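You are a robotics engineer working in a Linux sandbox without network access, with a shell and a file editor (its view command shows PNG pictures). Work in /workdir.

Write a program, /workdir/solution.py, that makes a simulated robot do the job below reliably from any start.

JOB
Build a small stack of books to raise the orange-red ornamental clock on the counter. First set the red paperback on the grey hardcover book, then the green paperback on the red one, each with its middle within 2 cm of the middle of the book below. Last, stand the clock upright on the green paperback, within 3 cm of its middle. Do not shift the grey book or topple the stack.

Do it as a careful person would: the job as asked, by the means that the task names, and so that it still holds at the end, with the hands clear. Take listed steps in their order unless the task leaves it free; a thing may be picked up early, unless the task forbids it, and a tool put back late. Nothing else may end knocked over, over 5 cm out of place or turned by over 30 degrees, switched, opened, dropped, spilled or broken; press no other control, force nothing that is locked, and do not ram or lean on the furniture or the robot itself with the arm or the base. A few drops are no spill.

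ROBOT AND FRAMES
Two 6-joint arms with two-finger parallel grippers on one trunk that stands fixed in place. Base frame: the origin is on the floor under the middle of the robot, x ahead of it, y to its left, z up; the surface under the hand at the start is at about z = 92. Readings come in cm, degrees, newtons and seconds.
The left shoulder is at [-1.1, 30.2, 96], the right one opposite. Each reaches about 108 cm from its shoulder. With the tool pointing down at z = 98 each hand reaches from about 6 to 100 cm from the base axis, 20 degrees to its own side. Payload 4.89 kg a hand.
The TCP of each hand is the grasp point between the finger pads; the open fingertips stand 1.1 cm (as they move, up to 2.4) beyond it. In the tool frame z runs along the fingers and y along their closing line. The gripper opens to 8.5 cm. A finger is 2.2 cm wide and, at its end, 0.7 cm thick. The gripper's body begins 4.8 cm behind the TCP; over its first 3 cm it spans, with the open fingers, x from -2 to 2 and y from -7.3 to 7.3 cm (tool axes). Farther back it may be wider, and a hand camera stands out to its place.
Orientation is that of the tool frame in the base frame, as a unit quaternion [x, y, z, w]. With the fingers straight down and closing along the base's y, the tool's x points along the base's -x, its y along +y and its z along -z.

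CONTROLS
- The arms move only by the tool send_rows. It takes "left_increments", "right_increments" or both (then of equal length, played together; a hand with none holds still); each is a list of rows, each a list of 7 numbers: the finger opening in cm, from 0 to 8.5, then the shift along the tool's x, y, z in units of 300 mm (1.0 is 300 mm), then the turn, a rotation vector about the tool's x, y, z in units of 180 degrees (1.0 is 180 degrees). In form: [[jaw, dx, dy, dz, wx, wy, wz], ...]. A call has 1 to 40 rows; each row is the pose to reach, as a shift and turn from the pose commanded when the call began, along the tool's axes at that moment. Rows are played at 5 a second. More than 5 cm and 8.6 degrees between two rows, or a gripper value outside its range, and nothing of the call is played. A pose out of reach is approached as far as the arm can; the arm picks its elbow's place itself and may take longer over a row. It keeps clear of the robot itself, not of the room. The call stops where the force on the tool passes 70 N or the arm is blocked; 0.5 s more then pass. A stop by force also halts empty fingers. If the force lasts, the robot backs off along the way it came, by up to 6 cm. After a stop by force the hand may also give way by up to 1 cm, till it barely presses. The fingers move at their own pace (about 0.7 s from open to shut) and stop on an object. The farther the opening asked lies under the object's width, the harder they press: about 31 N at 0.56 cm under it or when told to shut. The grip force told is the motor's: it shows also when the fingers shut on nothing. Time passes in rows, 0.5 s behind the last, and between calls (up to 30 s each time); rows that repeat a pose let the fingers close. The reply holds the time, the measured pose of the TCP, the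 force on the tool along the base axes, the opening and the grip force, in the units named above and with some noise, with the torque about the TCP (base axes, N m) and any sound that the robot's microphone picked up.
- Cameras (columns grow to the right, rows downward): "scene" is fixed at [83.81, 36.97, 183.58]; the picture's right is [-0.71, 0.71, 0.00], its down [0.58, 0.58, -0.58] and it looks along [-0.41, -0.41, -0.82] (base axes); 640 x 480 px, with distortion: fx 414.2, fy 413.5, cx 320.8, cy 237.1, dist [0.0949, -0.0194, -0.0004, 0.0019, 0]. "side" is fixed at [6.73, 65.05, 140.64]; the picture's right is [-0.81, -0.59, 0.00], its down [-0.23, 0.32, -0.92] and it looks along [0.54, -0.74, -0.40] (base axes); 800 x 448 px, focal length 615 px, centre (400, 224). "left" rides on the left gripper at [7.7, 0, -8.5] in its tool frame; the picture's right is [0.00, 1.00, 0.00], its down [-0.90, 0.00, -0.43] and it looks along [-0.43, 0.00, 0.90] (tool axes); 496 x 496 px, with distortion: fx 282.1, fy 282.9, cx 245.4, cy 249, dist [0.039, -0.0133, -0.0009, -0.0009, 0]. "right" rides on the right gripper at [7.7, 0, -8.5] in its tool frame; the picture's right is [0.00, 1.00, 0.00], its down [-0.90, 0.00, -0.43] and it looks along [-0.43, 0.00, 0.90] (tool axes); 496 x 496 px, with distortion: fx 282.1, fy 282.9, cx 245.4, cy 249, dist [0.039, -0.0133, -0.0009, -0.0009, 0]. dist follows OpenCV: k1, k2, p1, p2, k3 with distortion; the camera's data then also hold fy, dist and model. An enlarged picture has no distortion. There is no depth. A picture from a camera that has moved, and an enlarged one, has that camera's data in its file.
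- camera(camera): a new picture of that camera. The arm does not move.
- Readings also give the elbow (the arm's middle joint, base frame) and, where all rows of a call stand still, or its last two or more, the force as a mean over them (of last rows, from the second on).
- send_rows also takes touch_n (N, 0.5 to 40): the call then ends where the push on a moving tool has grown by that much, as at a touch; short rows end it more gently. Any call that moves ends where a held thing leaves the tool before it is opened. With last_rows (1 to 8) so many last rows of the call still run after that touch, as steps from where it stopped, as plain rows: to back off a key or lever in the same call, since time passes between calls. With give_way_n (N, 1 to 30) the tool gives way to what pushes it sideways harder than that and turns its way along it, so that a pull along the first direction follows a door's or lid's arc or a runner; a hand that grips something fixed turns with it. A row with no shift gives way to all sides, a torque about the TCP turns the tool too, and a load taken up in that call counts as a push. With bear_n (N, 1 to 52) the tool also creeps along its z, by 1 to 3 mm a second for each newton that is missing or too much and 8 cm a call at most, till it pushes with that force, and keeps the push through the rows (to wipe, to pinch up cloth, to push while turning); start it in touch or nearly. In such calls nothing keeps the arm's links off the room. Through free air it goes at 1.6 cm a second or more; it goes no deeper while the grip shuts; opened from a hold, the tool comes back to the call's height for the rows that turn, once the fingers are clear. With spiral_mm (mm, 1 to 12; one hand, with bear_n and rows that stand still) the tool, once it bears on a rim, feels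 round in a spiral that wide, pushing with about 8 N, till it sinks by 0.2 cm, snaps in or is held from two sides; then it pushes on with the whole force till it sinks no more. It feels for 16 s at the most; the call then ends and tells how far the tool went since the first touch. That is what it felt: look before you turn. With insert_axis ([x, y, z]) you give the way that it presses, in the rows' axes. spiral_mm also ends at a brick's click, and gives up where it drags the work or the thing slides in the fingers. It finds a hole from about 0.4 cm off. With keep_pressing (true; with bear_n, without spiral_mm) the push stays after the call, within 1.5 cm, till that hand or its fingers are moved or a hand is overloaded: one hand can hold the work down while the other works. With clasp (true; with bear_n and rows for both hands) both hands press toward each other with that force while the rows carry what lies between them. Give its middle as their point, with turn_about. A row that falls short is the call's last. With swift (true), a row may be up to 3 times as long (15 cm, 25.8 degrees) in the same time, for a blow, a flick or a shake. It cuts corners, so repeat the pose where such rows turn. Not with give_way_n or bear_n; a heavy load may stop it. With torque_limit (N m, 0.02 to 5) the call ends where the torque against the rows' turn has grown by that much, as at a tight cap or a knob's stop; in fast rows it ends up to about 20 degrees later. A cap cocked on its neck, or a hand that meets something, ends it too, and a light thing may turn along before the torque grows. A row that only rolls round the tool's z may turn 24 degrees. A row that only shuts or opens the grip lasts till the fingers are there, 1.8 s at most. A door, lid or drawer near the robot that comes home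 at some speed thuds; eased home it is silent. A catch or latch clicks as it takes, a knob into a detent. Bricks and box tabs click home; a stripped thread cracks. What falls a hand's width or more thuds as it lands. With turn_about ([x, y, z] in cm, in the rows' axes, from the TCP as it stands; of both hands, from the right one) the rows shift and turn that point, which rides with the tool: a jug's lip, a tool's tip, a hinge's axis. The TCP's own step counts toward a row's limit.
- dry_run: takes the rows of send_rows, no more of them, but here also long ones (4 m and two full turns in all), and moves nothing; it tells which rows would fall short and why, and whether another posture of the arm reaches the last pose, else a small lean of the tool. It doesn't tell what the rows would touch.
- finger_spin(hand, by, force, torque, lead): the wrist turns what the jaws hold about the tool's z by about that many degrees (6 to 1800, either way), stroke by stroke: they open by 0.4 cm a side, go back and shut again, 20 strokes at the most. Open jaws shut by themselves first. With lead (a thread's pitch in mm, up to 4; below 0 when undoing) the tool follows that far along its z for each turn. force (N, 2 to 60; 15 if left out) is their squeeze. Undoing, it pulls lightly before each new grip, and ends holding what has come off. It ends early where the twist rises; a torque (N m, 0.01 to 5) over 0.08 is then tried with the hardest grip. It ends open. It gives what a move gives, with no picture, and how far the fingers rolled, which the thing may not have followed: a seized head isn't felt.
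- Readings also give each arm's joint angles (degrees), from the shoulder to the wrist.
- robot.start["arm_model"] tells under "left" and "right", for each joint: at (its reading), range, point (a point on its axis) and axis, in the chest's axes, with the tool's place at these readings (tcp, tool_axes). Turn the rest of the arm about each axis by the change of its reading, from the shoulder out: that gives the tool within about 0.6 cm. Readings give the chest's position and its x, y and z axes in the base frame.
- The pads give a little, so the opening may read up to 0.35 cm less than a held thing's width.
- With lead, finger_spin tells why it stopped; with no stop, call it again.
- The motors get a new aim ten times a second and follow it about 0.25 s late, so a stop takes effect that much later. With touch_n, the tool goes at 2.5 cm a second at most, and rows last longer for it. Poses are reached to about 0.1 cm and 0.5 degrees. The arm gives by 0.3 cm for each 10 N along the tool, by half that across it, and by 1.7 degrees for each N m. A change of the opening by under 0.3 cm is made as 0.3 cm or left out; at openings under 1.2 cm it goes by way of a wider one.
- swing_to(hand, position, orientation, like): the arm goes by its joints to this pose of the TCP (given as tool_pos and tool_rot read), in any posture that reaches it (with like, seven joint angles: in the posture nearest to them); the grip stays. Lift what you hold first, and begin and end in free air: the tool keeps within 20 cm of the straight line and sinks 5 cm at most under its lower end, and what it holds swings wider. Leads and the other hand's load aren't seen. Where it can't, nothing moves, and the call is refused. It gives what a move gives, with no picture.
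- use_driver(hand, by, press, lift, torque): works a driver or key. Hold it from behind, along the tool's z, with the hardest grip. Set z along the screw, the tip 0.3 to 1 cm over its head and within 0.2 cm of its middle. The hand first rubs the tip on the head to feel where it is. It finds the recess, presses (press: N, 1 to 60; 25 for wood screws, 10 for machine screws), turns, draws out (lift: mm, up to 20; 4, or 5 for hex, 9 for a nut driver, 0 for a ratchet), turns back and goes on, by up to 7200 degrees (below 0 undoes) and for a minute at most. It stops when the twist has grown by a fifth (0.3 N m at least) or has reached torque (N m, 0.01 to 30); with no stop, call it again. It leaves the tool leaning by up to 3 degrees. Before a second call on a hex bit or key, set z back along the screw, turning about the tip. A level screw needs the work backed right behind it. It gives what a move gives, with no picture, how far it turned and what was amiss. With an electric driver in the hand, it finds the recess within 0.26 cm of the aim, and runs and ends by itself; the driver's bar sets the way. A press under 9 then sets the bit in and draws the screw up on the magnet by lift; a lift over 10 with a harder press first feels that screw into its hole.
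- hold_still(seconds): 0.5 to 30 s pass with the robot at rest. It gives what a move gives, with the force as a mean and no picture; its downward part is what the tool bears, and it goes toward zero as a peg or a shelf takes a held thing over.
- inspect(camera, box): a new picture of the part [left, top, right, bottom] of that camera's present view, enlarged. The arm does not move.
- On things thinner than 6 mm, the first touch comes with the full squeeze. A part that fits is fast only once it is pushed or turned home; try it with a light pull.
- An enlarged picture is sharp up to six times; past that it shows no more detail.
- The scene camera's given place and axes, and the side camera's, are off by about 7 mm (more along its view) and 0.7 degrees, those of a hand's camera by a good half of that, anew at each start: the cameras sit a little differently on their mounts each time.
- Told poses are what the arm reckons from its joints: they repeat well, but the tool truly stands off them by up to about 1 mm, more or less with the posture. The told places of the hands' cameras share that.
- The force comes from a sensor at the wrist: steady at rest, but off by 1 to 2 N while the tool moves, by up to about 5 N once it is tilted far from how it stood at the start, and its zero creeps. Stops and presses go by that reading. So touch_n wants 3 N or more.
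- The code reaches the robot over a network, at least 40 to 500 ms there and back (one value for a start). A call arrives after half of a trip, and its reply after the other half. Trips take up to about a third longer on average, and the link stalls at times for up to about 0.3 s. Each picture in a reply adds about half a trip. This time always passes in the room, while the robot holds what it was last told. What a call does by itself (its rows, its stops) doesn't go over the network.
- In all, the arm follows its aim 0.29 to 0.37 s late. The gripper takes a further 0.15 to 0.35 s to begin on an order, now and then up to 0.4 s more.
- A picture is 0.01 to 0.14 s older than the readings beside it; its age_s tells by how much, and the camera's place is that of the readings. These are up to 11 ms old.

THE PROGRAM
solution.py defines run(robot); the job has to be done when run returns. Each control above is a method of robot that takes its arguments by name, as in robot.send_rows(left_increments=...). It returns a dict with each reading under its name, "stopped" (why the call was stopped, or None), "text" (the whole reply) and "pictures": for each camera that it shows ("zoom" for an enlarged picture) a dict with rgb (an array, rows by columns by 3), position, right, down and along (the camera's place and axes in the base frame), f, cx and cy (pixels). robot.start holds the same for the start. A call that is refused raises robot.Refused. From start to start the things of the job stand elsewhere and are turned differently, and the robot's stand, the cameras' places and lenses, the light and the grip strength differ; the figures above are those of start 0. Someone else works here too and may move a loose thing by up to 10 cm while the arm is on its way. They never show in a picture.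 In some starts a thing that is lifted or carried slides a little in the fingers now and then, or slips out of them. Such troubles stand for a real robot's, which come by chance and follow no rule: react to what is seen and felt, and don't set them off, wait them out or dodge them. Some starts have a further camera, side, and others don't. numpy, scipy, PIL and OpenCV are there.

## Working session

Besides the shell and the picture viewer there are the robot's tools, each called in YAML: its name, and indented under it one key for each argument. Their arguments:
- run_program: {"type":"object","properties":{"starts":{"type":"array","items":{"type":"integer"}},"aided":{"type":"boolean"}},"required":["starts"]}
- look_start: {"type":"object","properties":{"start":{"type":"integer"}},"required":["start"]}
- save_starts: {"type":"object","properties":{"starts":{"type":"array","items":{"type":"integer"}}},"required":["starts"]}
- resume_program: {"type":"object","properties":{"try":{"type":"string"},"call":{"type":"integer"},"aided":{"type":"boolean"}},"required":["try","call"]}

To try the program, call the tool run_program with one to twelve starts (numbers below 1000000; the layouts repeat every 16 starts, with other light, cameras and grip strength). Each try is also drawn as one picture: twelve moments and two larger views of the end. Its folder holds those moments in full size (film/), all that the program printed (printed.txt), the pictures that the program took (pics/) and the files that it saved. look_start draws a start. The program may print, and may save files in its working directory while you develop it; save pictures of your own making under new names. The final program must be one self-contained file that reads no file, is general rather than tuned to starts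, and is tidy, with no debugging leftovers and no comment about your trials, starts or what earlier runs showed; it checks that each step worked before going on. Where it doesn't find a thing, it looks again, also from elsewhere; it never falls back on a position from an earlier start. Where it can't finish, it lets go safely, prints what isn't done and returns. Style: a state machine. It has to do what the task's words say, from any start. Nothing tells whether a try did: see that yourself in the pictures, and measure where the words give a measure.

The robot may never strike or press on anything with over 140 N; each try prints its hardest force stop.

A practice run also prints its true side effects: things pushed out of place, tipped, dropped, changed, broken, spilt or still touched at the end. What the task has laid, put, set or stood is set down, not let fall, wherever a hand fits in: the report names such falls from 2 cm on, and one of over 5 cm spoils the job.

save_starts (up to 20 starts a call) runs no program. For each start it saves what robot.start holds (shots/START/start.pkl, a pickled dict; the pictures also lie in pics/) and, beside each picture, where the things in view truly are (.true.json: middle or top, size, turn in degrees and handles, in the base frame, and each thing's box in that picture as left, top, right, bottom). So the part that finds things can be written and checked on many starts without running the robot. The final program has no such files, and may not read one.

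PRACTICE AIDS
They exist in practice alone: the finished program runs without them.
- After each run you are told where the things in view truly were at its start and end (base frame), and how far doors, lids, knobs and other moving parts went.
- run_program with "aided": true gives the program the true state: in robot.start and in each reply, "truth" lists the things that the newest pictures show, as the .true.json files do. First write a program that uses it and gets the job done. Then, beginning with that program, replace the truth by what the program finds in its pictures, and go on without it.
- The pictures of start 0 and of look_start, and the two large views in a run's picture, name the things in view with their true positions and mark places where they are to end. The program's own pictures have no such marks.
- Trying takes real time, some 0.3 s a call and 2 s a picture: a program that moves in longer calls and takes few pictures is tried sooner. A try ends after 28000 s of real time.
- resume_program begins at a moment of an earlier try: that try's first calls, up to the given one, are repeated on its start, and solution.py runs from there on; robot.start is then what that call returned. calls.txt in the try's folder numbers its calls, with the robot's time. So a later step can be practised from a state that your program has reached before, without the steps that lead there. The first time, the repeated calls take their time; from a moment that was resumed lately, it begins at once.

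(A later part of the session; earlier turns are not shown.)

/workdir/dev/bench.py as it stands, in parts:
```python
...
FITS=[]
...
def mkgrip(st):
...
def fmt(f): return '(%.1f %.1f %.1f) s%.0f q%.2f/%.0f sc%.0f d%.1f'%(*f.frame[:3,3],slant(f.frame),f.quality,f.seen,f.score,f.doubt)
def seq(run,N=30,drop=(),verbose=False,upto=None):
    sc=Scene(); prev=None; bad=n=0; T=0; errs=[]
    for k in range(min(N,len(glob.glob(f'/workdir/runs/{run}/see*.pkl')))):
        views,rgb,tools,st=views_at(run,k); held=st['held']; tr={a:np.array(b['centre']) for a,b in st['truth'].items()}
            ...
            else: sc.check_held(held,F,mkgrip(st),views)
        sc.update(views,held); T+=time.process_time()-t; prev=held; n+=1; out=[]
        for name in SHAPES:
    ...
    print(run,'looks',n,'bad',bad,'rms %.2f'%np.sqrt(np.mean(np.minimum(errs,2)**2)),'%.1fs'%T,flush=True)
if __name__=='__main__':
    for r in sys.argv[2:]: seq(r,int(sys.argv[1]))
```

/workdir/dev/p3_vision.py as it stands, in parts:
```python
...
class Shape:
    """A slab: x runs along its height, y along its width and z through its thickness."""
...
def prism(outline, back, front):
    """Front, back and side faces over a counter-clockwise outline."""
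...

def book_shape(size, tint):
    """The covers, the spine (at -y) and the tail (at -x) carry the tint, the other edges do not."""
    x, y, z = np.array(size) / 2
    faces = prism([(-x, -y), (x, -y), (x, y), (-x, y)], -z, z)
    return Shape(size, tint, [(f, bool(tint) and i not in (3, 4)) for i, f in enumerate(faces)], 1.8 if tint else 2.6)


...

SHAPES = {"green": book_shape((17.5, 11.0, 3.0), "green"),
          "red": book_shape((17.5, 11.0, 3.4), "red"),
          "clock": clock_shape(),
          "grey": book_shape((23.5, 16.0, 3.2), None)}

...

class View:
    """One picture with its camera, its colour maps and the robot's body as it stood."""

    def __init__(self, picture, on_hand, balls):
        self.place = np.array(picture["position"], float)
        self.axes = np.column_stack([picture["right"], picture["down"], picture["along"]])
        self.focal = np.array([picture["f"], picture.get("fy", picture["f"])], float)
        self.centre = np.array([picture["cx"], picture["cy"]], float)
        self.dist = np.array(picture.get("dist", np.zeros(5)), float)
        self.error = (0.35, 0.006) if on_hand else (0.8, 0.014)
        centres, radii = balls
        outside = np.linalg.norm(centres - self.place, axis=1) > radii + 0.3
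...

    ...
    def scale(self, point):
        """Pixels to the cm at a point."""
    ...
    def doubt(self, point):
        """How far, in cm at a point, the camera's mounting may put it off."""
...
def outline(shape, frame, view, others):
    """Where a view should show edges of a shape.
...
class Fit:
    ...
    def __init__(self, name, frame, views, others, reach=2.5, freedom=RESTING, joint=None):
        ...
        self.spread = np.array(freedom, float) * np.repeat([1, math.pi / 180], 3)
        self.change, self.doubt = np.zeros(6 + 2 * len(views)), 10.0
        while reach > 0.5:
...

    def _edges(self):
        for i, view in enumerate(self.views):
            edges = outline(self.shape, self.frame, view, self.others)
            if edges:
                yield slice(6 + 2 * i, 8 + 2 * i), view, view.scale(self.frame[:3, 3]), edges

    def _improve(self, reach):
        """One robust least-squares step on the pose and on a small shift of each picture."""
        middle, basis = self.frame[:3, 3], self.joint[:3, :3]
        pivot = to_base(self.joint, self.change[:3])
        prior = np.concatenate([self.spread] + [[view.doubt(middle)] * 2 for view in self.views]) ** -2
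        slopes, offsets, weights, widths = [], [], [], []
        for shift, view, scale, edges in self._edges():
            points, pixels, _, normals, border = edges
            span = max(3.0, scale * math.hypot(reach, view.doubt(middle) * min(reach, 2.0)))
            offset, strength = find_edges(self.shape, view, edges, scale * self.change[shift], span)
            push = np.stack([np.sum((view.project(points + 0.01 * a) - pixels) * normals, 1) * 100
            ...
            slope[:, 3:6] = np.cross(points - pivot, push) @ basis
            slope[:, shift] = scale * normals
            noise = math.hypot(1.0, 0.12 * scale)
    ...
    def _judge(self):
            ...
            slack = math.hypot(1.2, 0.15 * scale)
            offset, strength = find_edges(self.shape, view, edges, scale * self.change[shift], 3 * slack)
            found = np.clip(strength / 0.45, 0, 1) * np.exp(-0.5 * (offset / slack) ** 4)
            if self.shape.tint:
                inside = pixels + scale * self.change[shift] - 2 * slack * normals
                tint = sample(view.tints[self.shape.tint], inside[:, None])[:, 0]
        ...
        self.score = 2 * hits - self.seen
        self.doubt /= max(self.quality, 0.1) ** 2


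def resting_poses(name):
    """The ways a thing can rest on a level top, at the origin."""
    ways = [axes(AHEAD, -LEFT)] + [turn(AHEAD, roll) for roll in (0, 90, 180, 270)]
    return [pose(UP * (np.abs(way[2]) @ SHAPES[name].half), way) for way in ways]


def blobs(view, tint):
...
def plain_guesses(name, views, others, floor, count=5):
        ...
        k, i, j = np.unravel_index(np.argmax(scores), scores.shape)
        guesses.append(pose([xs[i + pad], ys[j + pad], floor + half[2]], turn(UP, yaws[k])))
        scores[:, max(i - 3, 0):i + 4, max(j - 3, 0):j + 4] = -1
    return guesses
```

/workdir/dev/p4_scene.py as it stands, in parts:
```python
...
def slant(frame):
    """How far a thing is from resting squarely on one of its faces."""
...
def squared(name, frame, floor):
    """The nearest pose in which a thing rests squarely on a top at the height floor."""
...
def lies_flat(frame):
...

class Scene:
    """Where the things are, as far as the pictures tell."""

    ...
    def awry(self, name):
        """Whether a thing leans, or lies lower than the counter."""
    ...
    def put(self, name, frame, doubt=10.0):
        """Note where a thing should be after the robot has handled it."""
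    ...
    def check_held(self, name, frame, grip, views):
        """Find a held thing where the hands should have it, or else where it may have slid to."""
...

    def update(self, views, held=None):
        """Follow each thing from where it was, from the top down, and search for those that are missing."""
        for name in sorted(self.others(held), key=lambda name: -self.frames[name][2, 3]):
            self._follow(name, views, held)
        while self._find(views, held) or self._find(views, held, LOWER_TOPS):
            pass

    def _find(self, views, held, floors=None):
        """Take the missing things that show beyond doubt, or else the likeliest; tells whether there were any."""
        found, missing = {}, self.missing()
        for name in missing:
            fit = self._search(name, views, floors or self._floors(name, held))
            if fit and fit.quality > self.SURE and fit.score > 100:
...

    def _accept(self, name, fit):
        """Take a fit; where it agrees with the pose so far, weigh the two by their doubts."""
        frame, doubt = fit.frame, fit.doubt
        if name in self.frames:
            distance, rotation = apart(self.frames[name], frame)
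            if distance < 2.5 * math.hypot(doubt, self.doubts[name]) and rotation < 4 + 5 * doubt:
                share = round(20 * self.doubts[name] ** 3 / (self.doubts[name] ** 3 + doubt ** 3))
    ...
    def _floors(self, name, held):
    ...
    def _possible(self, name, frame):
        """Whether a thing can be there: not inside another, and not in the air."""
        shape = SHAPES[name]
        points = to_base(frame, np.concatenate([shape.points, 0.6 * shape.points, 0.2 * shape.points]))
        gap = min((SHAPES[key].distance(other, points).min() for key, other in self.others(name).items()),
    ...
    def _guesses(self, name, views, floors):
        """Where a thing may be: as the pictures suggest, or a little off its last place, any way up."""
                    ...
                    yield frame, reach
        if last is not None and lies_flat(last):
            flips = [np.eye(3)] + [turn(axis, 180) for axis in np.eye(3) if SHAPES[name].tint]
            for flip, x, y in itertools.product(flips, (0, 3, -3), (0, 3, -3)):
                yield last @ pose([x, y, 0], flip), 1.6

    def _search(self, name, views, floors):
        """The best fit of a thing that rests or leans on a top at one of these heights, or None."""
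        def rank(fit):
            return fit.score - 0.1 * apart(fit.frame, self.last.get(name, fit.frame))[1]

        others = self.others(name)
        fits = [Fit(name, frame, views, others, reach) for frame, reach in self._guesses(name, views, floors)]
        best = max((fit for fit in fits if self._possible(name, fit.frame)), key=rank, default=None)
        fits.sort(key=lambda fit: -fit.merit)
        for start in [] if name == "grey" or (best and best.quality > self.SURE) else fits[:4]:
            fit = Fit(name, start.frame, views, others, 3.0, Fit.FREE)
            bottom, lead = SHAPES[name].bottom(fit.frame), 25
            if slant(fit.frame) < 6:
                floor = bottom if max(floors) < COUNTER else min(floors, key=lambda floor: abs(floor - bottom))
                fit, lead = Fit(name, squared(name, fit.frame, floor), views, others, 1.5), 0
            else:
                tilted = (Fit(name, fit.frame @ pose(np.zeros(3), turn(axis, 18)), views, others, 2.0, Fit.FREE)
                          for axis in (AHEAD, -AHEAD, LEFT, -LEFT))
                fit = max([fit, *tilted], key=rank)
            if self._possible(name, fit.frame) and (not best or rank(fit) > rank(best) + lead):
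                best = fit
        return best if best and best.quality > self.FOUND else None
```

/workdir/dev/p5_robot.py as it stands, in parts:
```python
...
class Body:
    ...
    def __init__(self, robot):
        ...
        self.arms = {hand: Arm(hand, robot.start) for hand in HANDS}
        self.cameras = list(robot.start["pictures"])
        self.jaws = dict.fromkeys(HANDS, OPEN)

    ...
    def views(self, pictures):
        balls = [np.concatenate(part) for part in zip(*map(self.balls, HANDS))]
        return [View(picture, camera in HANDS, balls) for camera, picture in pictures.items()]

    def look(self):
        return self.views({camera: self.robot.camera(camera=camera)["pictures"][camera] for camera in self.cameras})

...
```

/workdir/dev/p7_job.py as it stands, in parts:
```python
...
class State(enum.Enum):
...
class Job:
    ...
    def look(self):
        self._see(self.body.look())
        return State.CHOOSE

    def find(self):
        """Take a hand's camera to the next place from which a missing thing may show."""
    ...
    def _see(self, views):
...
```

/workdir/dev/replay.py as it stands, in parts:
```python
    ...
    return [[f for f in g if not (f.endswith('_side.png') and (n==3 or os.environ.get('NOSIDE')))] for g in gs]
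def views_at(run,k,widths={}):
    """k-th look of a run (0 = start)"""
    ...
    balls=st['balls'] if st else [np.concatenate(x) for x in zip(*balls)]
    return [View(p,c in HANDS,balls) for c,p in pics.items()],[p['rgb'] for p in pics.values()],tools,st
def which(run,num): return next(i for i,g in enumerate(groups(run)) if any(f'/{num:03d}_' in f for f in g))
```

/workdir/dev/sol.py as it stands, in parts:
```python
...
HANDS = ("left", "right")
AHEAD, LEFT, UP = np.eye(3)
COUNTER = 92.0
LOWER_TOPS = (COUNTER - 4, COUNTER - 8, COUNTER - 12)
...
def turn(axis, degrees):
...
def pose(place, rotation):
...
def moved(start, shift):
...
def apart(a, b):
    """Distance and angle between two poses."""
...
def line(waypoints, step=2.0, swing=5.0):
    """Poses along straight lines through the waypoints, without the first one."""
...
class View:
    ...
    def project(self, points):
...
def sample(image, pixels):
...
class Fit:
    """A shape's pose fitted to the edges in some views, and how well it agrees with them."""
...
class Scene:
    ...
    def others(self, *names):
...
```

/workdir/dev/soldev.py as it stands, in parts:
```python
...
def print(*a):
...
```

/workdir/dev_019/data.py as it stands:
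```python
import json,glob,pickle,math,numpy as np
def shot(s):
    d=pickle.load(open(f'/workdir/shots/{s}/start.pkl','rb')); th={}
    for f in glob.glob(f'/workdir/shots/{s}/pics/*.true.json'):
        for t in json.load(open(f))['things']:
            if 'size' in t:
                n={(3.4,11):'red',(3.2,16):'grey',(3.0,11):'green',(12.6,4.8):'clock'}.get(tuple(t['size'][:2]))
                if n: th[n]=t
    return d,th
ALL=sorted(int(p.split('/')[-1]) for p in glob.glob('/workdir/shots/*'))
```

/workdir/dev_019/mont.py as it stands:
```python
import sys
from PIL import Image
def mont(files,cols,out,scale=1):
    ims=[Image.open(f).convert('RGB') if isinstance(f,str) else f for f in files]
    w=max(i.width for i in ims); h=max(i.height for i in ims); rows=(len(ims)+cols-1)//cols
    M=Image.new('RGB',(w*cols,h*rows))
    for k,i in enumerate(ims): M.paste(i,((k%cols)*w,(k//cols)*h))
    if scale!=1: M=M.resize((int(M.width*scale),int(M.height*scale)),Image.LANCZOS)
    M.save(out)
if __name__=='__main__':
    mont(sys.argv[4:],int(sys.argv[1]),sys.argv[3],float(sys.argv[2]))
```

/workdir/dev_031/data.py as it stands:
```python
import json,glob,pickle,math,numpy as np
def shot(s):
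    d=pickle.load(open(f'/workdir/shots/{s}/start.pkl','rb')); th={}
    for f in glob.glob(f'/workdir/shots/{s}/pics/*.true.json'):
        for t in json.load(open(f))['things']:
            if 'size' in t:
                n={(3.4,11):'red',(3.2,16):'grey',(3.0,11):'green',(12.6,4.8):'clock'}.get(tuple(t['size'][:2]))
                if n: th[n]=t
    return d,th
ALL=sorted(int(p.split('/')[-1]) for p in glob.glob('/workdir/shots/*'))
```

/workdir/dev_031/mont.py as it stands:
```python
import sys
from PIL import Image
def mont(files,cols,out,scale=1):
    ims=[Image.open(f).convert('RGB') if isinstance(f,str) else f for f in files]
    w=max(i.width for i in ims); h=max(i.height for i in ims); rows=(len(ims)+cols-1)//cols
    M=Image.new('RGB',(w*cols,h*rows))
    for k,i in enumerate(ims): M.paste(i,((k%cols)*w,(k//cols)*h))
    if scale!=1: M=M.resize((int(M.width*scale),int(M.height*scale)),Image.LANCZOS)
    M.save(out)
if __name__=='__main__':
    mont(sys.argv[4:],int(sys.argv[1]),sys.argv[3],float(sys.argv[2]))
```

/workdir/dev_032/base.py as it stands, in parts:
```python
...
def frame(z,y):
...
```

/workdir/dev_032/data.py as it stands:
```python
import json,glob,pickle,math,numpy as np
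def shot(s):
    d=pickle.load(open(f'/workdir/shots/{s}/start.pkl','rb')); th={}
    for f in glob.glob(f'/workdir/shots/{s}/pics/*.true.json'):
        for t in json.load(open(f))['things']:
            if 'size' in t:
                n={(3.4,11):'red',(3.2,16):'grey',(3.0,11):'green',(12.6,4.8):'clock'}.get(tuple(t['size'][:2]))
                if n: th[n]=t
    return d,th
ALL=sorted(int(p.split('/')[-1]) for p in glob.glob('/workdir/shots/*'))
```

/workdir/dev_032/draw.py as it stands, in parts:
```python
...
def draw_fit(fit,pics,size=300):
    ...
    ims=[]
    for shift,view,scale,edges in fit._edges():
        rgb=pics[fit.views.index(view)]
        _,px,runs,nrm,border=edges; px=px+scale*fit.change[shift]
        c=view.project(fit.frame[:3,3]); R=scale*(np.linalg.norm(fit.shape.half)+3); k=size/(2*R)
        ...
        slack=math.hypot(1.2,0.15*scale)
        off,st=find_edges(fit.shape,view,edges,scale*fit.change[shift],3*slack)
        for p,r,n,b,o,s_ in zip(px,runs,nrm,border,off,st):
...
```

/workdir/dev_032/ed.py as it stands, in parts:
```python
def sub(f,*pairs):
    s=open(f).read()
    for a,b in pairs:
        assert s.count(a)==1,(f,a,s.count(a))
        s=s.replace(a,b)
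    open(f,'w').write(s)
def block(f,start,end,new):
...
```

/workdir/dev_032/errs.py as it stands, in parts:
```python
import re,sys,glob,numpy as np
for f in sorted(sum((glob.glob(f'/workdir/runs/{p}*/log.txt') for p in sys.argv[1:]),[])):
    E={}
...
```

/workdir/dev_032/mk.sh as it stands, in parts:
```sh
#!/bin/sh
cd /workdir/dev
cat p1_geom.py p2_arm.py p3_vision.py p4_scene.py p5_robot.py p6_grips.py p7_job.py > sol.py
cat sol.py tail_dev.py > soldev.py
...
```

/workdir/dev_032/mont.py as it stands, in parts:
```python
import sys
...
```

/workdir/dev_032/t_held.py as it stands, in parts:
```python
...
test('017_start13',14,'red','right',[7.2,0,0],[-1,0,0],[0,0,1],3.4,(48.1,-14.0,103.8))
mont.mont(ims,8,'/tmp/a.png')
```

```bash
cd /workdir/dev; python3 - <<'E'
from ed import *
sub('p3_vision.py',
('''class View:
    """One picture with its camera, its colour maps and the robot's body as it stood."""

    def __init__(self, picture, on_hand, balls):
''','''class Mount:
    """How a camera sits: by how many pixels its pictures are off, and the error (cm, radians) that is left."""

    def __init__(self, on_hand):
        self.fixed, self.shift = not on_hand, np.zeros(2)
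        self.error = (0.35, 0.006) if on_hand else (0.8, 0.014)

    def learn(self, shift):
        self.shift, self.error = shift, (0.45, 0.005)


class View:
    """One picture with its camera, its colour maps and the robot's body as it stood."""

    def __init__(self, picture, mount, balls):
        self.mount, self.shift, self.error = mount, mount.shift, mount.error
'''),
('''np.array([picture["cx"], picture["cy"]], float)
''','''np.array([picture["cx"], picture["cy"]]) + self.shift
'''),
('''        self.error = (0.35, 0.006) if on_hand else (0.8, 0.014)
        centres, radii = balls''','''        centres, radii = balls'''),
('''        self.doubt /= max(self.quality, 0.1) ** 2
''','''        self.doubt /= max(self.quality, 0.1) ** 2

    def calibrate(self):
        """If the pose is beyond doubt, learn from it how far the pictures of the fixed cameras are off."""
        if self.shape.tint and self.quality > 0.8 and self.doubt < 0.75:
            for shift, view, scale, (*_, border) in self._edges():
                if view.mount.fixed and border.sum() > 20:
                    view.mount.learn(view.shift + scale * self.change[shift])
'''))
sub('p4_scene.py',
('''        frame, doubt = fit.frame, fit.doubt
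        if name in self.frames:''','''        frame, doubt = fit.frame, fit.doubt
        if slant(frame) < 0.1:
            fit.calibrate()
        if name in self.frames:'''))
sub('p5_robot.py',
('''        self.cameras = list(robot.start["pictures"])
''','''        self.mounts = {camera: Mount(camera in HANDS) for camera in robot.start["pictures"]}
'''),
('View(picture, camera in HANDS, balls)','View(picture, self.mounts[camera], balls)'),
('for camera in self.cameras})','for camera in self.mounts})'))
sub('replay.py',
('def views_at(run,k,widths={}):','MOUNTS={}\ndef views_at(run,k,widths={}):'),
('View(p,c in HANDS,balls)','View(p,MOUNTS.setdefault((run,c),Mount(c in HANDS)),balls)'))
E
cat > b2.py <<'E'
"""compact replay bench: python3 b2.py tag [side|noside] runs..."""
import sys,os
os.environ['OMP_NUM_THREADS']='1'; os.environ['OPENBLAS_NUM_THREADS']='1'
from bench import *
import io,contextlib,multiprocessing as mp
cv2.setNumThreads(1)
def seq2(run,N=20):
    sc=Scene(); prev=None; ev={}; errs={}; T=0
    for k in range(min(N,len(glob.glob(f'/workdir/runs/{run}/see*.pkl')))):
        views,rgb,tools,st=views_at(run,k); held=st['held']; tr={a:np.array(b['centre']) for a,b in st['truth'].items()}
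        if prev and prev!=held and prev in st['frames']:
            F=st['frames'][prev]
            if np.linalg.norm(F[:3,3]-tr[prev])>5: F=sc.frames[prev]
            if slant(F)<3: F=squared(prev,F,tr[prev][2]-np.abs(F[2,:3])@SHAPES[prev].half)
            sc.put(prev,F)
        t=time.process_time(); FITS.clear()
        if held:
            F=st['thing']
            if np.linalg.norm(F[:3,3]-tr[held])>6 and held in sc.frames: sc.put(held,moved(sc.frames[held],tr[held]-sc.frames[held][:3,3]))
            else: sc.check_held(held,F,mkgrip(st),views)
        sc.update(views,held)
        if k and not held and hasattr(sc,'look_lower'): sc.look_lower(views)
        T+=time.process_time()-t; prev=held
        for name in SHAPES:
            if name not in sc.frames: ev.setdefault(name,[]).append(f'{k}:X'); continue
            if name not in tr: continue
            e=sc.frames[name][:3,3]-tr[name]; errs.setdefault(name,[]).append(min(np.linalg.norm(e),3))
            if np.linalg.norm(e)>1.45: ev.setdefault(name,[]).append(f'{k}{"*"*(name==held)}:{np.linalg.norm(e):.1f}')
    return run,ev,errs,T
if __name__=='__main__':
    if sys.argv[1]=='noside': os.environ['NOSIDE']='1'
    runs=sorted(os.path.basename(d) for p in sys.argv[2:] for d in glob.glob(f'/workdir/runs/{p}'))
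    A={};bad=0;TT=0
    with mp.Pool(2) as P:
        for run,ev,errs,T in P.imap(seq2,runs):
            if ev: print(run.replace('start',''),' | '.join(n+' '+','.join(v)[:70] for n,v in ev.items()),flush=True)
            bad+=sum(map(len,ev.values())); TT+=T
            for n,v in errs.items(): A.setdefault(n,[]).extend(v)
    print('bad',bad,'of',sum(map(len,A.values())),*(f'{n} rms {np.sqrt(np.mean(np.square(v))):.2f}' for n,v in A.items()),f'{TT:.0f}s')
E
./mk.sh; time python3 b2.py noside '033_*' '032_*' '031_*'
```

```text
031_22 red 0:7.2
031_38 red 0:11.9,16:2.7,17:2.7,18:2.7,19:2.7
031_54 red 0:2.1,5*:1.5,6*:1.5
031_70 red 0:3.9
032_40 red 8:3.4,9:3.4 | grey 17:4.1
032_41 grey 1:1.9,2:1.8,3:1.9,4:1.8,5:1.8 | red 7:2.4,8:2.4,9:2.4 | clock 7:4.6,8:4.6,9:4.6
033_4 clock 0:X,1:73.2,2:73.2,3:73.1,4:73.1,5:73.3,6:73.3,7:73.3,8:73.3,9:73.3,10:
033_6 green 0:2.2,1:1.6,2:1.6,3:1.6,4:1.8,5:1.8,6:1.9,7:4.0,8:4.4,9:4.8 | red 0:4.5
033_7 clock 7:4.1,8:4.1,9:4.1,10:4.1,11:3.9,12:3.9 | red 8:2.3,9:2.3,17:2.3,18:2.3,19:2.2
bad 66 of 1739 green rms 0.55 red rms 0.72 clock rms 0.94 grey rms 0.55 983s
real	8m48.947s
user	16m42.773s
sys	0m3.590s
```

```bash
cd /workdir/dev; cat > t_one.py <<'E'
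import io,contextlib
from bench import *
import draw,mont
from PIL import Image
ims=[]
for spec in sys.argv[1:]:
    run,k,name=spec.split(':'); k=int(k); run=run.replace('_','_start'); MOUNTS.clear()
    with contextlib.redirect_stdout(io.StringIO()): sc,views,rgb,st=seq(run,upto=k)
    FITS.clear()
    if st['held']: sc.check_held(st['held'],st['thing'],mkgrip(st),views)
    F0=sc.frames.get(name); sc.update(views,st['held'])
    fs=[f for f in FITS if f.name==name]; tr=np.array(st['truth'][name]['centre'])
    b=min(fs,key=lambda f:np.linalg.norm(f.frame[:3,3]-sc.frames[name][:3,3])-0.001*f.score); F=(F0 if F0 is not None else sc.frames[name]).copy()
    if slant(F)>1: F=squared(name,F,92)
    F[:3,3]=tr; t=Fit(name,F,views,sc.others(name),1.5,(0.1,0.1,1e-3,1e-3,1e-3,10))
    print(spec,'true',tr,'chosen',fmt(b),'at truth',fmt(t),'stay',fmt(fs[0]),{c:(m.shift.round(1),m.error) for (r,c),m in MOUNTS.items() if m.fixed}); A=draw.draw_fit(b,rgb,260); B=draw.draw_fit(t,rgb,260)
    E_=[Image.new('RGB',(1,1))]; ims+=(A+E_*3)[:3]+(B+E_*3)[:3]
mont.mont(ims,6,'/tmp/a.png')
E
export NOSIDE=1; python3 t_one.py 033_6:0:green 033_7:7:clock 033_7:8:red 032_41:7:red 032_41:1:grey
```

```text
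033_6:0:green true [58.7 18.  93.5] chosen (57.5 18.3 91.7) s14 q0.77/165 sc96 d1.2 at truth (58.7 18.0 93.5) s0 q0.54/140 sc16 d0.5 stay (58.1 16.8 93.5) s0 q0.49/142 sc1 d2.8 {'scene': (array([0., 0.]), (0.8, 0.014))}
033_7:7:clock true [ 59.2 -28.6 101.3] chosen (59.8 -31.3 98.3) s0 q0.60/81 sc21 d3.3 at truth (59.2 -28.6 101.3) s0 q0.47/93 sc-2 d0.6 stay (60.9 -28.5 101.3) s0 q0.36/102 sc-26 d9.1 {'scene': (array([ 4.2, -4.7]), (0.45, 0.005))}
033_7:8:red true [52.6 -5.1 96.9] chosen (49.4 -4.8 96.9) s0 q0.46/228 sc-14 d4.2 at truth (52.6 -5.0 96.9) s0 q0.66/246 sc86 d0.3 stay (52.0 -4.7 96.9) s0 q0.65/213 sc68 d0.7 {'scene': (array([ 1.4, -3.9]), (0.45, 0.005))}
032_41:7:red true [49.2  5.7 96.9] chosen (49.4 3.3 96.7) s0 q0.88/70 sc61 d1.4 at truth (49.2 5.7 96.9) s0 q0.74/55 sc32 d0.3 stay (49.4 6.1 96.9) s0 q0.74/56 sc33 d1.4 {'scene': (array([-1.7,  3.7]), (0.45, 0.005))}
032_41:1:grey true [48.8  6.  93.6] chosen (48.5 7.9 93.6) s0 q0.84/348 sc245 d0.4 at truth (48.8 6.0 93.6) s0 q0.84/341 sc241 d0.2 stay (48.5 5.6 93.6) s0 q0.81/333 sc214 d0.4 {'scene': (array([-1.5,  5.4]), (0.45, 0.005))}
```

View /tmp/a.png

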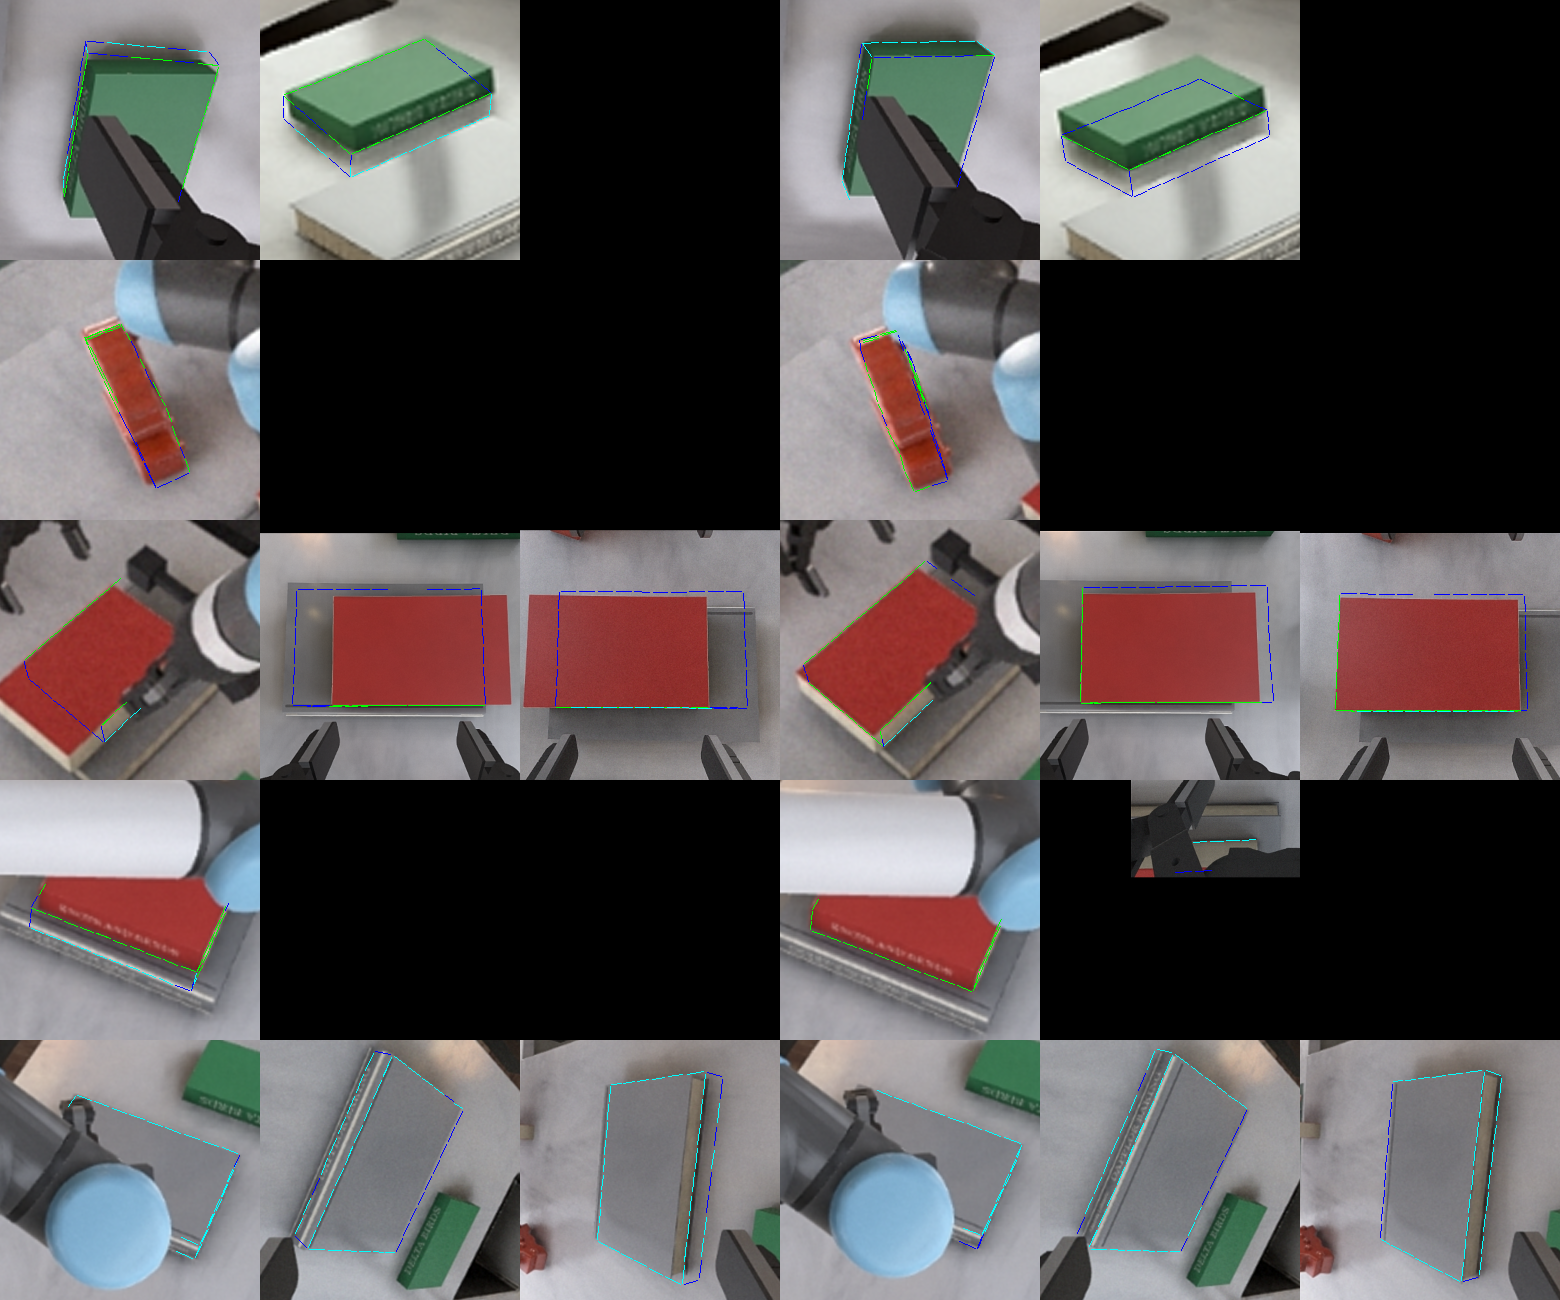

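```bash
cd /workdir/dev; cat > t_g.py <<'E'
from bench import *
from PIL import Image
import mont
ims=[]
for run,k in (('032_start41',1),('032_start35',1),('031_start22',1),('032_start44',0)):
    views,rgb,tools,st=views_at(run,k); c=np.array(st['truth']['grey']['centre'])
    for v,im in zip(views,rgb):
        if v.mount.fixed and v.size[0]==800: continue
        s=12; ys,xs=np.meshgrid(np.arange(14,-14,-1/s),np.arange(15,-15,-1/s))
        P=np.stack([c[0]+xs,c[1]+ys,np.full(xs.shape,95.2)],-1); o=np.ascontiguousarray(sample(im,v.project(P)))
        for y in (-8,8): cv2.line(o,(int((14-y)*s),0),(int((14-y)*s),25),(255,0,0),1)
        for x in (-11.75,11.75): cv2.line(o,(0,int((15-x)*s)),(25,int((15-x)*s)),(255,0,0),1)
        ims.append(Image.fromarray(o))
mont.mont(ims[:12],4,'/tmp/a.png')
E
python3 t_g.py
```

```text
(no output)
```

View /tmp/a.png

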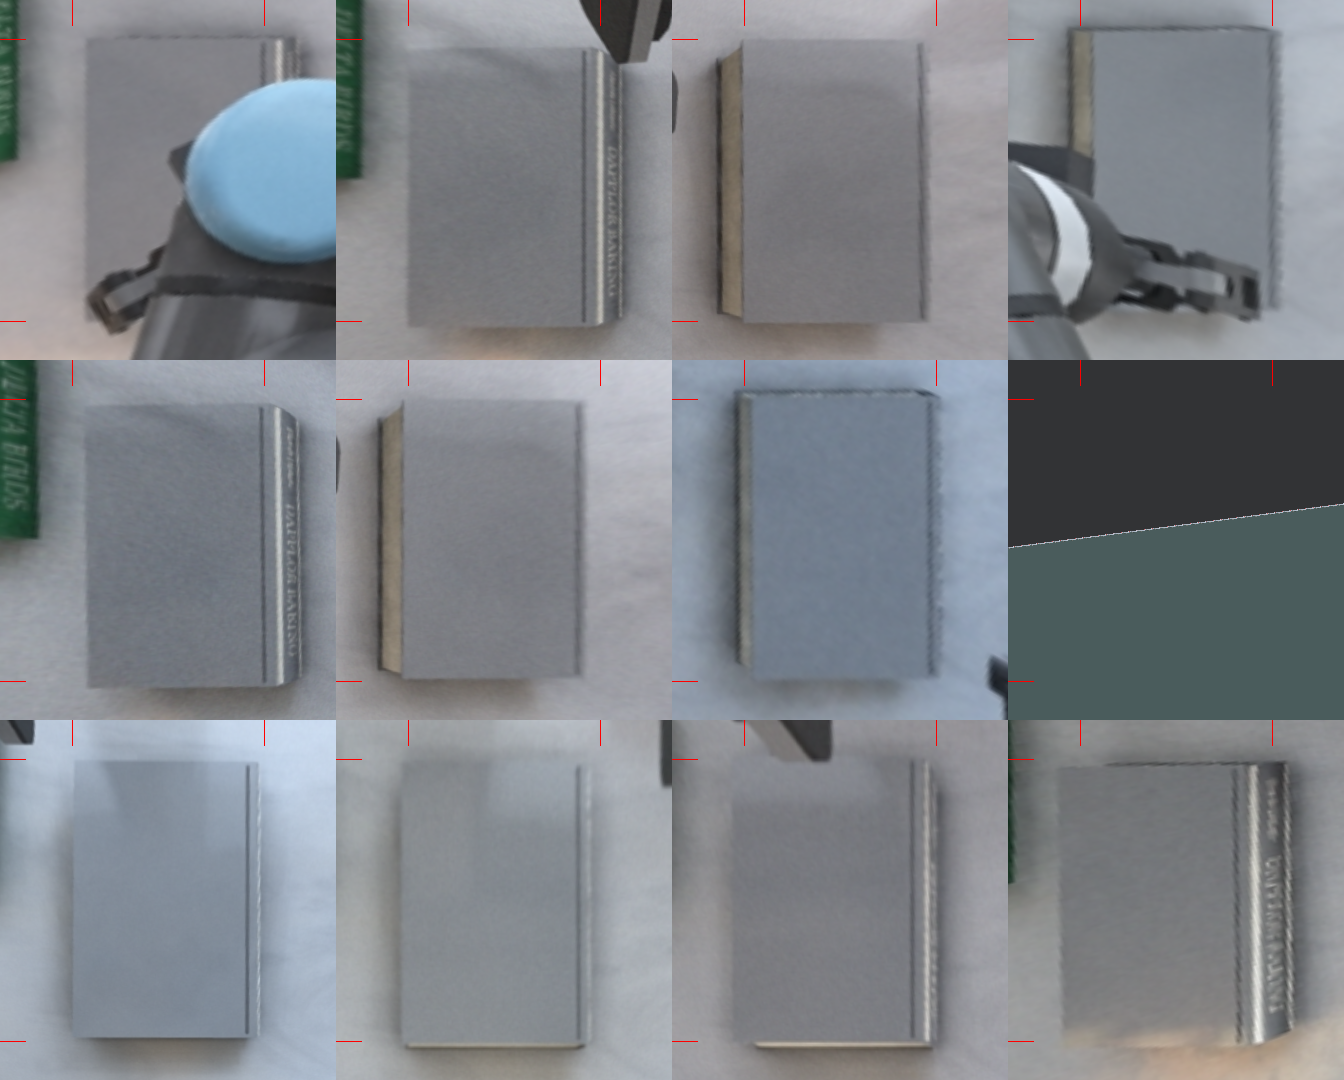

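```bash
cd /workdir/dev; python3 - <<'E'
from ed import *
sub('p3_vision.py',
('''def book_shape(size, tint):
''','''def paperback_shape(size, tint):
'''),
('''    return Shape(size, tint, [(f, bool(tint) and i not in (3, 4)) for i, f in enumerate(faces)], 1.8 if tint else 2.6)
''','''    return Shape(size, tint, [(f, i not in (3, 4)) for i, f in enumerate(faces)], 1.8)


def hardcover_shape():
    """It has no tint.  Its spine (at -y) is rounded off, and a groove runs along the cover beside it."""
    x, y, z, groove, spine = 11.75, 8.0, 1.6, -6.6, -7.45
    faces = prism([(-x, spine), (x, spine), (x, y), (-x, y)], -z, z)
    strip = [(-x, spine, z), (x, spine, z), (x, groove, z), (-x, groove, z)]
    return Shape((2 * x, 2 * y, 2 * z), None, [(f, False) for f in faces + [strip]], 2.6)
'''),
('"green": book_shape','"green": paperback_shape'),('"red": book_shape','"red": paperback_shape'),
('book_shape((23.5, 16.0, 3.2), None)','hardcover_shape()'),
('np.zeros(6 + 2 * len(views))','np.zeros(6 + 3 * len(views))'),
('''        for i, view in enumerate(self.views):
            edges = outline(self.shape, self.frame, view, self.others)
            if edges:
                yield slice(6 + 2 * i, 8 + 2 * i), view, view.scale(self.frame[:3, 3]), edges
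''','''        """For each view of the shape: its part of change, and the pixels by which that moves the edges."""
        middle = self.frame[:3, 3]
        for i, view in enumerate(self.views):
            edges = outline(self.shape, self.frame, view, self.others)
            if edges:
                warp = np.tile(np.eye(2, 3), (len(edges[1]), 1, 1))
                warp[..., 2] = (edges[1] - view.project(middle)) / view.focal
                yield slice(6 + 3 * i, 9 + 3 * i), view.scale(middle) * warp, view, view.scale(middle), edges
'''),
('''on the pose and on a small shift of each picture."""''','''on the pose and on a small shift of each camera."""'''),
('[[view.doubt(middle)] * 2 for view','[[view.doubt(middle)] * 3 for view'),
('''        for shift, view, scale, edges in self._edges():
            points, pixels, _, normals, border = edges''','''        for shift, warp, view, scale, edges in self._edges():
            points, pixels, _, normals, border = edges'''),
('edges, scale * self.change[shift], span)','edges, warp @ self.change[shift], span)'),
('slope[:, shift] = scale * normals','slope[:, shift] = np.einsum("ni,nij->nj", normals, warp)'),
('''        for shift, view, scale, edges in self._edges():
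            _, pixels, runs, normals, border = edges''','''        for shift, warp, view, scale, edges in self._edges():
            _, pixels, runs, normals, border = edges'''),
('edges, scale * self.change[shift], 3 * slack)','edges, warp @ self.change[shift], 3 * slack)'),
('inside = pixels + scale * self.change[shift]','inside = pixels + warp @ self.change[shift]'),
('for shift, view, scale, (*_, border) in','for shift, _, view, scale, (*_, border) in'),
('view.shift + scale * self.change[shift])','view.shift + scale * self.change[shift][:2])'),
('''        guesses.append(pose([xs[i + pad], ys[j + pad], floor + half[2]], turn(UP, yaws[k])))
''','''        guesses += [pose([xs[i + pad], ys[j + pad], floor + half[2]], turn(UP, yaws[k] + flip)) for flip in (0, 180)]
'''))
block('p4_scene.py','    def update(self, views','    def _find(','''    def update(self, views, held=None):
        """Follow each thing from where it was, from the top down, and search the counter for missing ones."""
        for name in sorted(self.others(held), key=lambda name: -self.frames[name][2, 3]):
            self._follow(name, views, held)
        while self._find({name: self._floors(name, held) for name in self.missing()}, views):
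            pass

    def look_lower(self, views):
        """Search lower tops for a paperback that does not show on the counter."""
        self._find({name: LOWER_TOPS for name in self.missing() if name in ("red", "green")}, views)

''')
block('p4_scene.py','    def _find(','    def _accept(','''    def _find(self, floors, views):
        """Take the things that show beyond doubt on their floors, or else the likeliest; tells if there were any."""
        found, missing = {}, self.missing()
        for name in floors:
            fit = self._search(name, views, floors[name])
            if fit and fit.quality > self.SURE and fit.score > 100:
                self._accept(name, fit)
            elif fit and fit.score > 40:
                found[name] = fit
        found = {name: fit for name, fit in found.items() if self._possible(name, fit.frame)}
        if found:
            self._accept(*max(found.items(), key=lambda item: item[1].merit))
        return self.missing() != missing

    def _follow(self, name, views, held):
        """Keep a thing where it was unless the pictures clearly favour another place."""
        frame, loads, others = self.frames[name], self.loads(name), self.others(name)
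        fit = followed = Fit(name, frame, views, others, 2.0, Fit.RESTING if slant(frame) < 1 else Fit.FREE)
        jumped = self._known(name) and apart(fit.frame, frame)[0] > 1.2
        if jumped:
            fit = Fit(name, frame, views, others, 2.0, Fit.STILL)
        misleading = bool(loads) if SHAPES[name].tint else not loads
        if jumped or misleading or fit.quality < self.SURE or self.awry(name):
            lower = SHAPES[name].bottom(frame) < COUNTER - 2
            rival = self._search(name, views, LOWER_TOPS if lower else self._floors(name, held), [followed])
            if rival and self._beats(name, rival, fit):
                fit, jumped = rival, False
                if apart(rival.frame, frame)[0] > 1.5:
                    self.doubts[name] = 10.0
        if fit.quality > self.FOUND and fit.seen > 20:
            if not jumped:
                self._accept(name, fit)
        elif fit.score < -20 and not loads:
            del self.frames[name]

    def _known(self, name):
        return self.doubts[name] < 1.2

    def _rank(self, name, fit):
        """A fit's score, less a handicap for being turned against the last pose."""
        if name not in self.last:
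            return fit.score
        return fit.score - (0.3 if self._known(name) else 0.1) * apart(fit.frame, self.last[name])[1]

    def _beats(self, name, rival, fit):
        """Whether a rival is to replace the fit at the old place.

        A book without a tint shows faintly wherever it is; while it is bare, a small lead counts.
        """
        if self._known(name) and rival.doubt > 1.6 and fit.score > -20:
            return False
        lead, gain = (20, 0.12) if SHAPES[name].tint or self.loads(name) else (12, 0.01)
        return (self._rank(name, rival) > max(fit.score, 0) + lead
                and (rival.quality > fit.quality + gain or rival.score > 2 * fit.score + 30))

''')
block('p4_scene.py','        if last is not None and lies_flat(last):',None,'''        if last is not None and lies_flat(last):
            for frame, x, y in itertools.product([last, *flipped(name, last)], (0, 3, -3), (0, 3, -3)):
                yield frame @ pose([x, y, 0], np.eye(3)), 1.6

    def _search(self, name, views, floors, fits=()):
        """The best fit of a thing that rests or leans on a top at one of these heights, or None."""
        def rank(fit):
            return self._rank(name, fit)

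        others = self.others(name)
        fits = [*fits, *(Fit(name, frame, views, others, reach) for frame, reach in self._guesses(name, views, floors))]
        fits += [Fit(name, frame, views, others) for fit in sorted(fits, key=rank)[-3:] if slant(fit.frame) < 1
                 for frame in flipped(name, fit.frame)]
        best = max((fit for fit in fits if self._possible(name, fit.frame)), key=rank, default=None)
        fits.sort(key=lambda fit: -fit.merit)
        for start in [] if name == "grey" or (best and best.quality > self.SURE) else fits[:4]:
            fit = Fit(name, start.frame, views, others, 3.0, Fit.FREE)
            bottom, lead = SHAPES[name].bottom(fit.frame), 25
            if slant(fit.frame) < 6:
                floor = bottom if max(floors) < COUNTER else min(floors, key=lambda floor: abs(floor - bottom))
                fit, lead = Fit(name, squared(name, fit.frame, floor), views, others, 1.5), 0
            else:
                tilted = (Fit(name, fit.frame @ pose(np.zeros(3), turn(axis, 18)), views, others, 2.0, Fit.FREE)
                          for axis in (AHEAD, -AHEAD, LEFT, -LEFT))
                fit = max([fit, *tilted], key=rank)
            if self._possible(name, fit.frame) and (not best or rank(fit) > rank(best) + lead):
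                best = fit
        return best if best and best.quality > self.FOUND else None
''')
sub('p4_scene.py',('''class Scene:''','''def flipped(name, frame):
    """The other ways round in which a thing fills the same place."""
    return [frame @ pose(np.zeros(3), turn(axis, 180)) for axis in {"grey": [UP], "clock": [AHEAD]}.get(name, np.eye(3))]


class Scene:'''))
sub('p7_job.py',('''        self._see(self.body.look())
        return State.CHOOSE

    def find''','''        views = self.body.look()
        self._see(views)
        self.scene.look_lower(views)
        return State.CHOOSE

    def find'''))
sub('draw.py',('for shift,view,scale,edges in','for shift,warp,view,scale,edges in'),('px=px+scale*fit.change[shift]','px=px+warp@fit.change[shift]'),('edges,scale*fit.change[shift],3*slack','edges,warp@fit.change[shift],3*slack'))
sub('bench.py',("        sc.update(views,held); T+=","        sc.update(views,held); (k and not held and sc.look_lower(views)); T+="))
E
./mk.sh; time python3 b2.py noside '033_*' '032_*' '031_*' > /tmp/o.txt 2>&1; cat /tmp/o.txt
```

```text
031_22 red 0:12.8
031_38 red 0:12.0
031_54 red 0:2.3,5*:1.5,6*:1.5
031_70 red 0:X
032_36 grey 0:1.5
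032_40 red 8:3.4,9:3.4
033_4 clock 0:X,1:X,2:X,3:X,4:X,5:X,6:X,7:X,8:X,9:X,10:X,11:X,12:X,13:X,14:X | grey 9:1.8
033_6 red 0:4.5
bad 26 of 1724 green rms 0.40 red rms 0.56 clock rms 0.54 grey rms 0.47 901s
real	8m10.727s
user	15m18.587s
sys	0m3.053s
```

```bash
cd /workdir/dev; time python3 b2.py side '032_*' '031_*' > /tmp/o.txt 2>&1; cat /tmp/o.txt
```

```text
031_22 red 0:5.5
031_38 red 0:X
031_54 red 0:2.0
032_40 red 8:3.4
bad 4 of 1175 green rms 0.41 red rms 0.51 clock rms 0.52 grey rms 0.41 711s
real	6m23.908s
user	12m9.611s
sys	0m2.071s
```

```bash
cd /workdir/dev; (python3 t_start.py > /tmp/s1.txt & python3 t_start.py noside > /tmp/s2.txt; wait); awk 'NF>2' /tmp/s1.txt | cut -c1-200; echo; awk 'NF>2' /tmp/s2.txt | cut -c1-200; wc -l /tmp/s1.txt /tmp/s2.txt
```

```text
3 3s green e[ 0.3 -1.1 -0. ] s0 q0.97/246 d0.5
6 5s red MISSING clock e[-1.1 -0.2  0. ] s0 q0.76/223 d1.1
7 3s green e[ 1.  -0.1 -0. ] s0 q0.95/192 d0.6
10 2s clock e[-1.2 -0.1  0. ] s0 q0.77/248 d1.0
17 3s clock e[-1.4 -0.3 -0. ] s0 q0.82/260 d1.1
21 3s clock e[-1.  -0.9  0. ] s0 q0.72/207 d1.5
22 5s red e[0.8 0.2 0.8] s21 q0.75/161 d6.1
38 5s red MISSING
54 3s red e[ 1.6  0.8 -0.8] s35 q0.73/224 d2.9
70 3s red e[-0.6 -1.1  0.6] s18 q0.67/145 d5.4
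86 2s red e[ 0.6 -0.1  2.5] s20 q0.73/140 d6.6 clock e[1.  0.6 0. ] s0 q0.82/162 d1.6

3 2s green e[ 0.3 -1.1 -0. ] s0 q0.96/179 d0.5
4 4s clock MISSING
6 4s red e[ 3.9  1.6 -1.6] s35 q0.72/110 d6.3 clock e[-1.2 -0.2  0. ] s0 q0.79/169 d1.1
7 2s green e[ 1.1 -0.2 -0. ] s0 q0.94/142 d0.7 grey e[0.5 1.1 0. ] s0 q0.80/514 d0.6
10 2s clock e[-1.2 -0.3 -0. ] s0 q0.74/159 d1.2
17 2s clock e[-1.6 -0.3 -0. ] s0 q0.83/172 d1.2
21 4s clock MISSING
22 4s red e[ 1.3 12.1  4. ] s19 q0.66/118 d5.9
23 3s red e[-0.5  1.9  0. ] s0 q0.83/83 d1.2
38 4s red e[4.8 9.9 5. ] s16 q0.73/115 d4.9
54 3s red e[ 4.4  1.8 -2.1] s36 q0.88/135 d1.7
70 3s red MISSING
86 3s red MISSING
  36 /tmp/s1.txt
  36 /tmp/s2.txt
  72 total
```

```bash
cd /workdir/dev; python3 - <<'E'
from ed import *
sub('p3_vision.py',('''          "grey": hardcover_shape()}
''','''          "grey": hardcover_shape()}
PAPERBACKS = ("red", "green")
'''))
sub('p4_scene.py',('if name in ("red", "green")}','if name in PAPERBACKS}'),
('''        """Whether a thing can be there: not inside another, and not in the air."""
        shape = SHAPES[name]
''','''        """Whether a thing can be there: not inside another, not in the air, and only a paperback off the counter."""
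        shape = SHAPES[name]
        if name not in PAPERBACKS and shape.bottom(frame) < COUNTER - 2:
            return False
'''))
E
cat > noside.py <<'E'

def run(robot):
    s = _Spy(robot)
    s.start = dict(robot.start); s.start['pictures'] = {k: v for k, v in robot.start['pictures'].items() if k != 'side'}
    Job(s).run()
E
sed -i 's/^Scene.update=.*/Scene.update=lambda s,v,held=None:None\nScene.look_lower=lambda s,v:None/' mock.py
./mk.sh; cat noside.py >> ../solution.py; awk 'length>120 {print FILENAME": "FNR": "$0}' p*.py; python3 mock.py 0 | tail -2
```

```text
p4_scene.py: 24:     return [frame @ pose(np.zeros(3), turn(axis, 180)) for axis in {"grey": [UP], "clock": [AHEAD]}.get(name, np.eye(3))]
done: the clock is on the green paperback, 0.0 cm from its middle
0 rows 519 calls 43 2.3s
```

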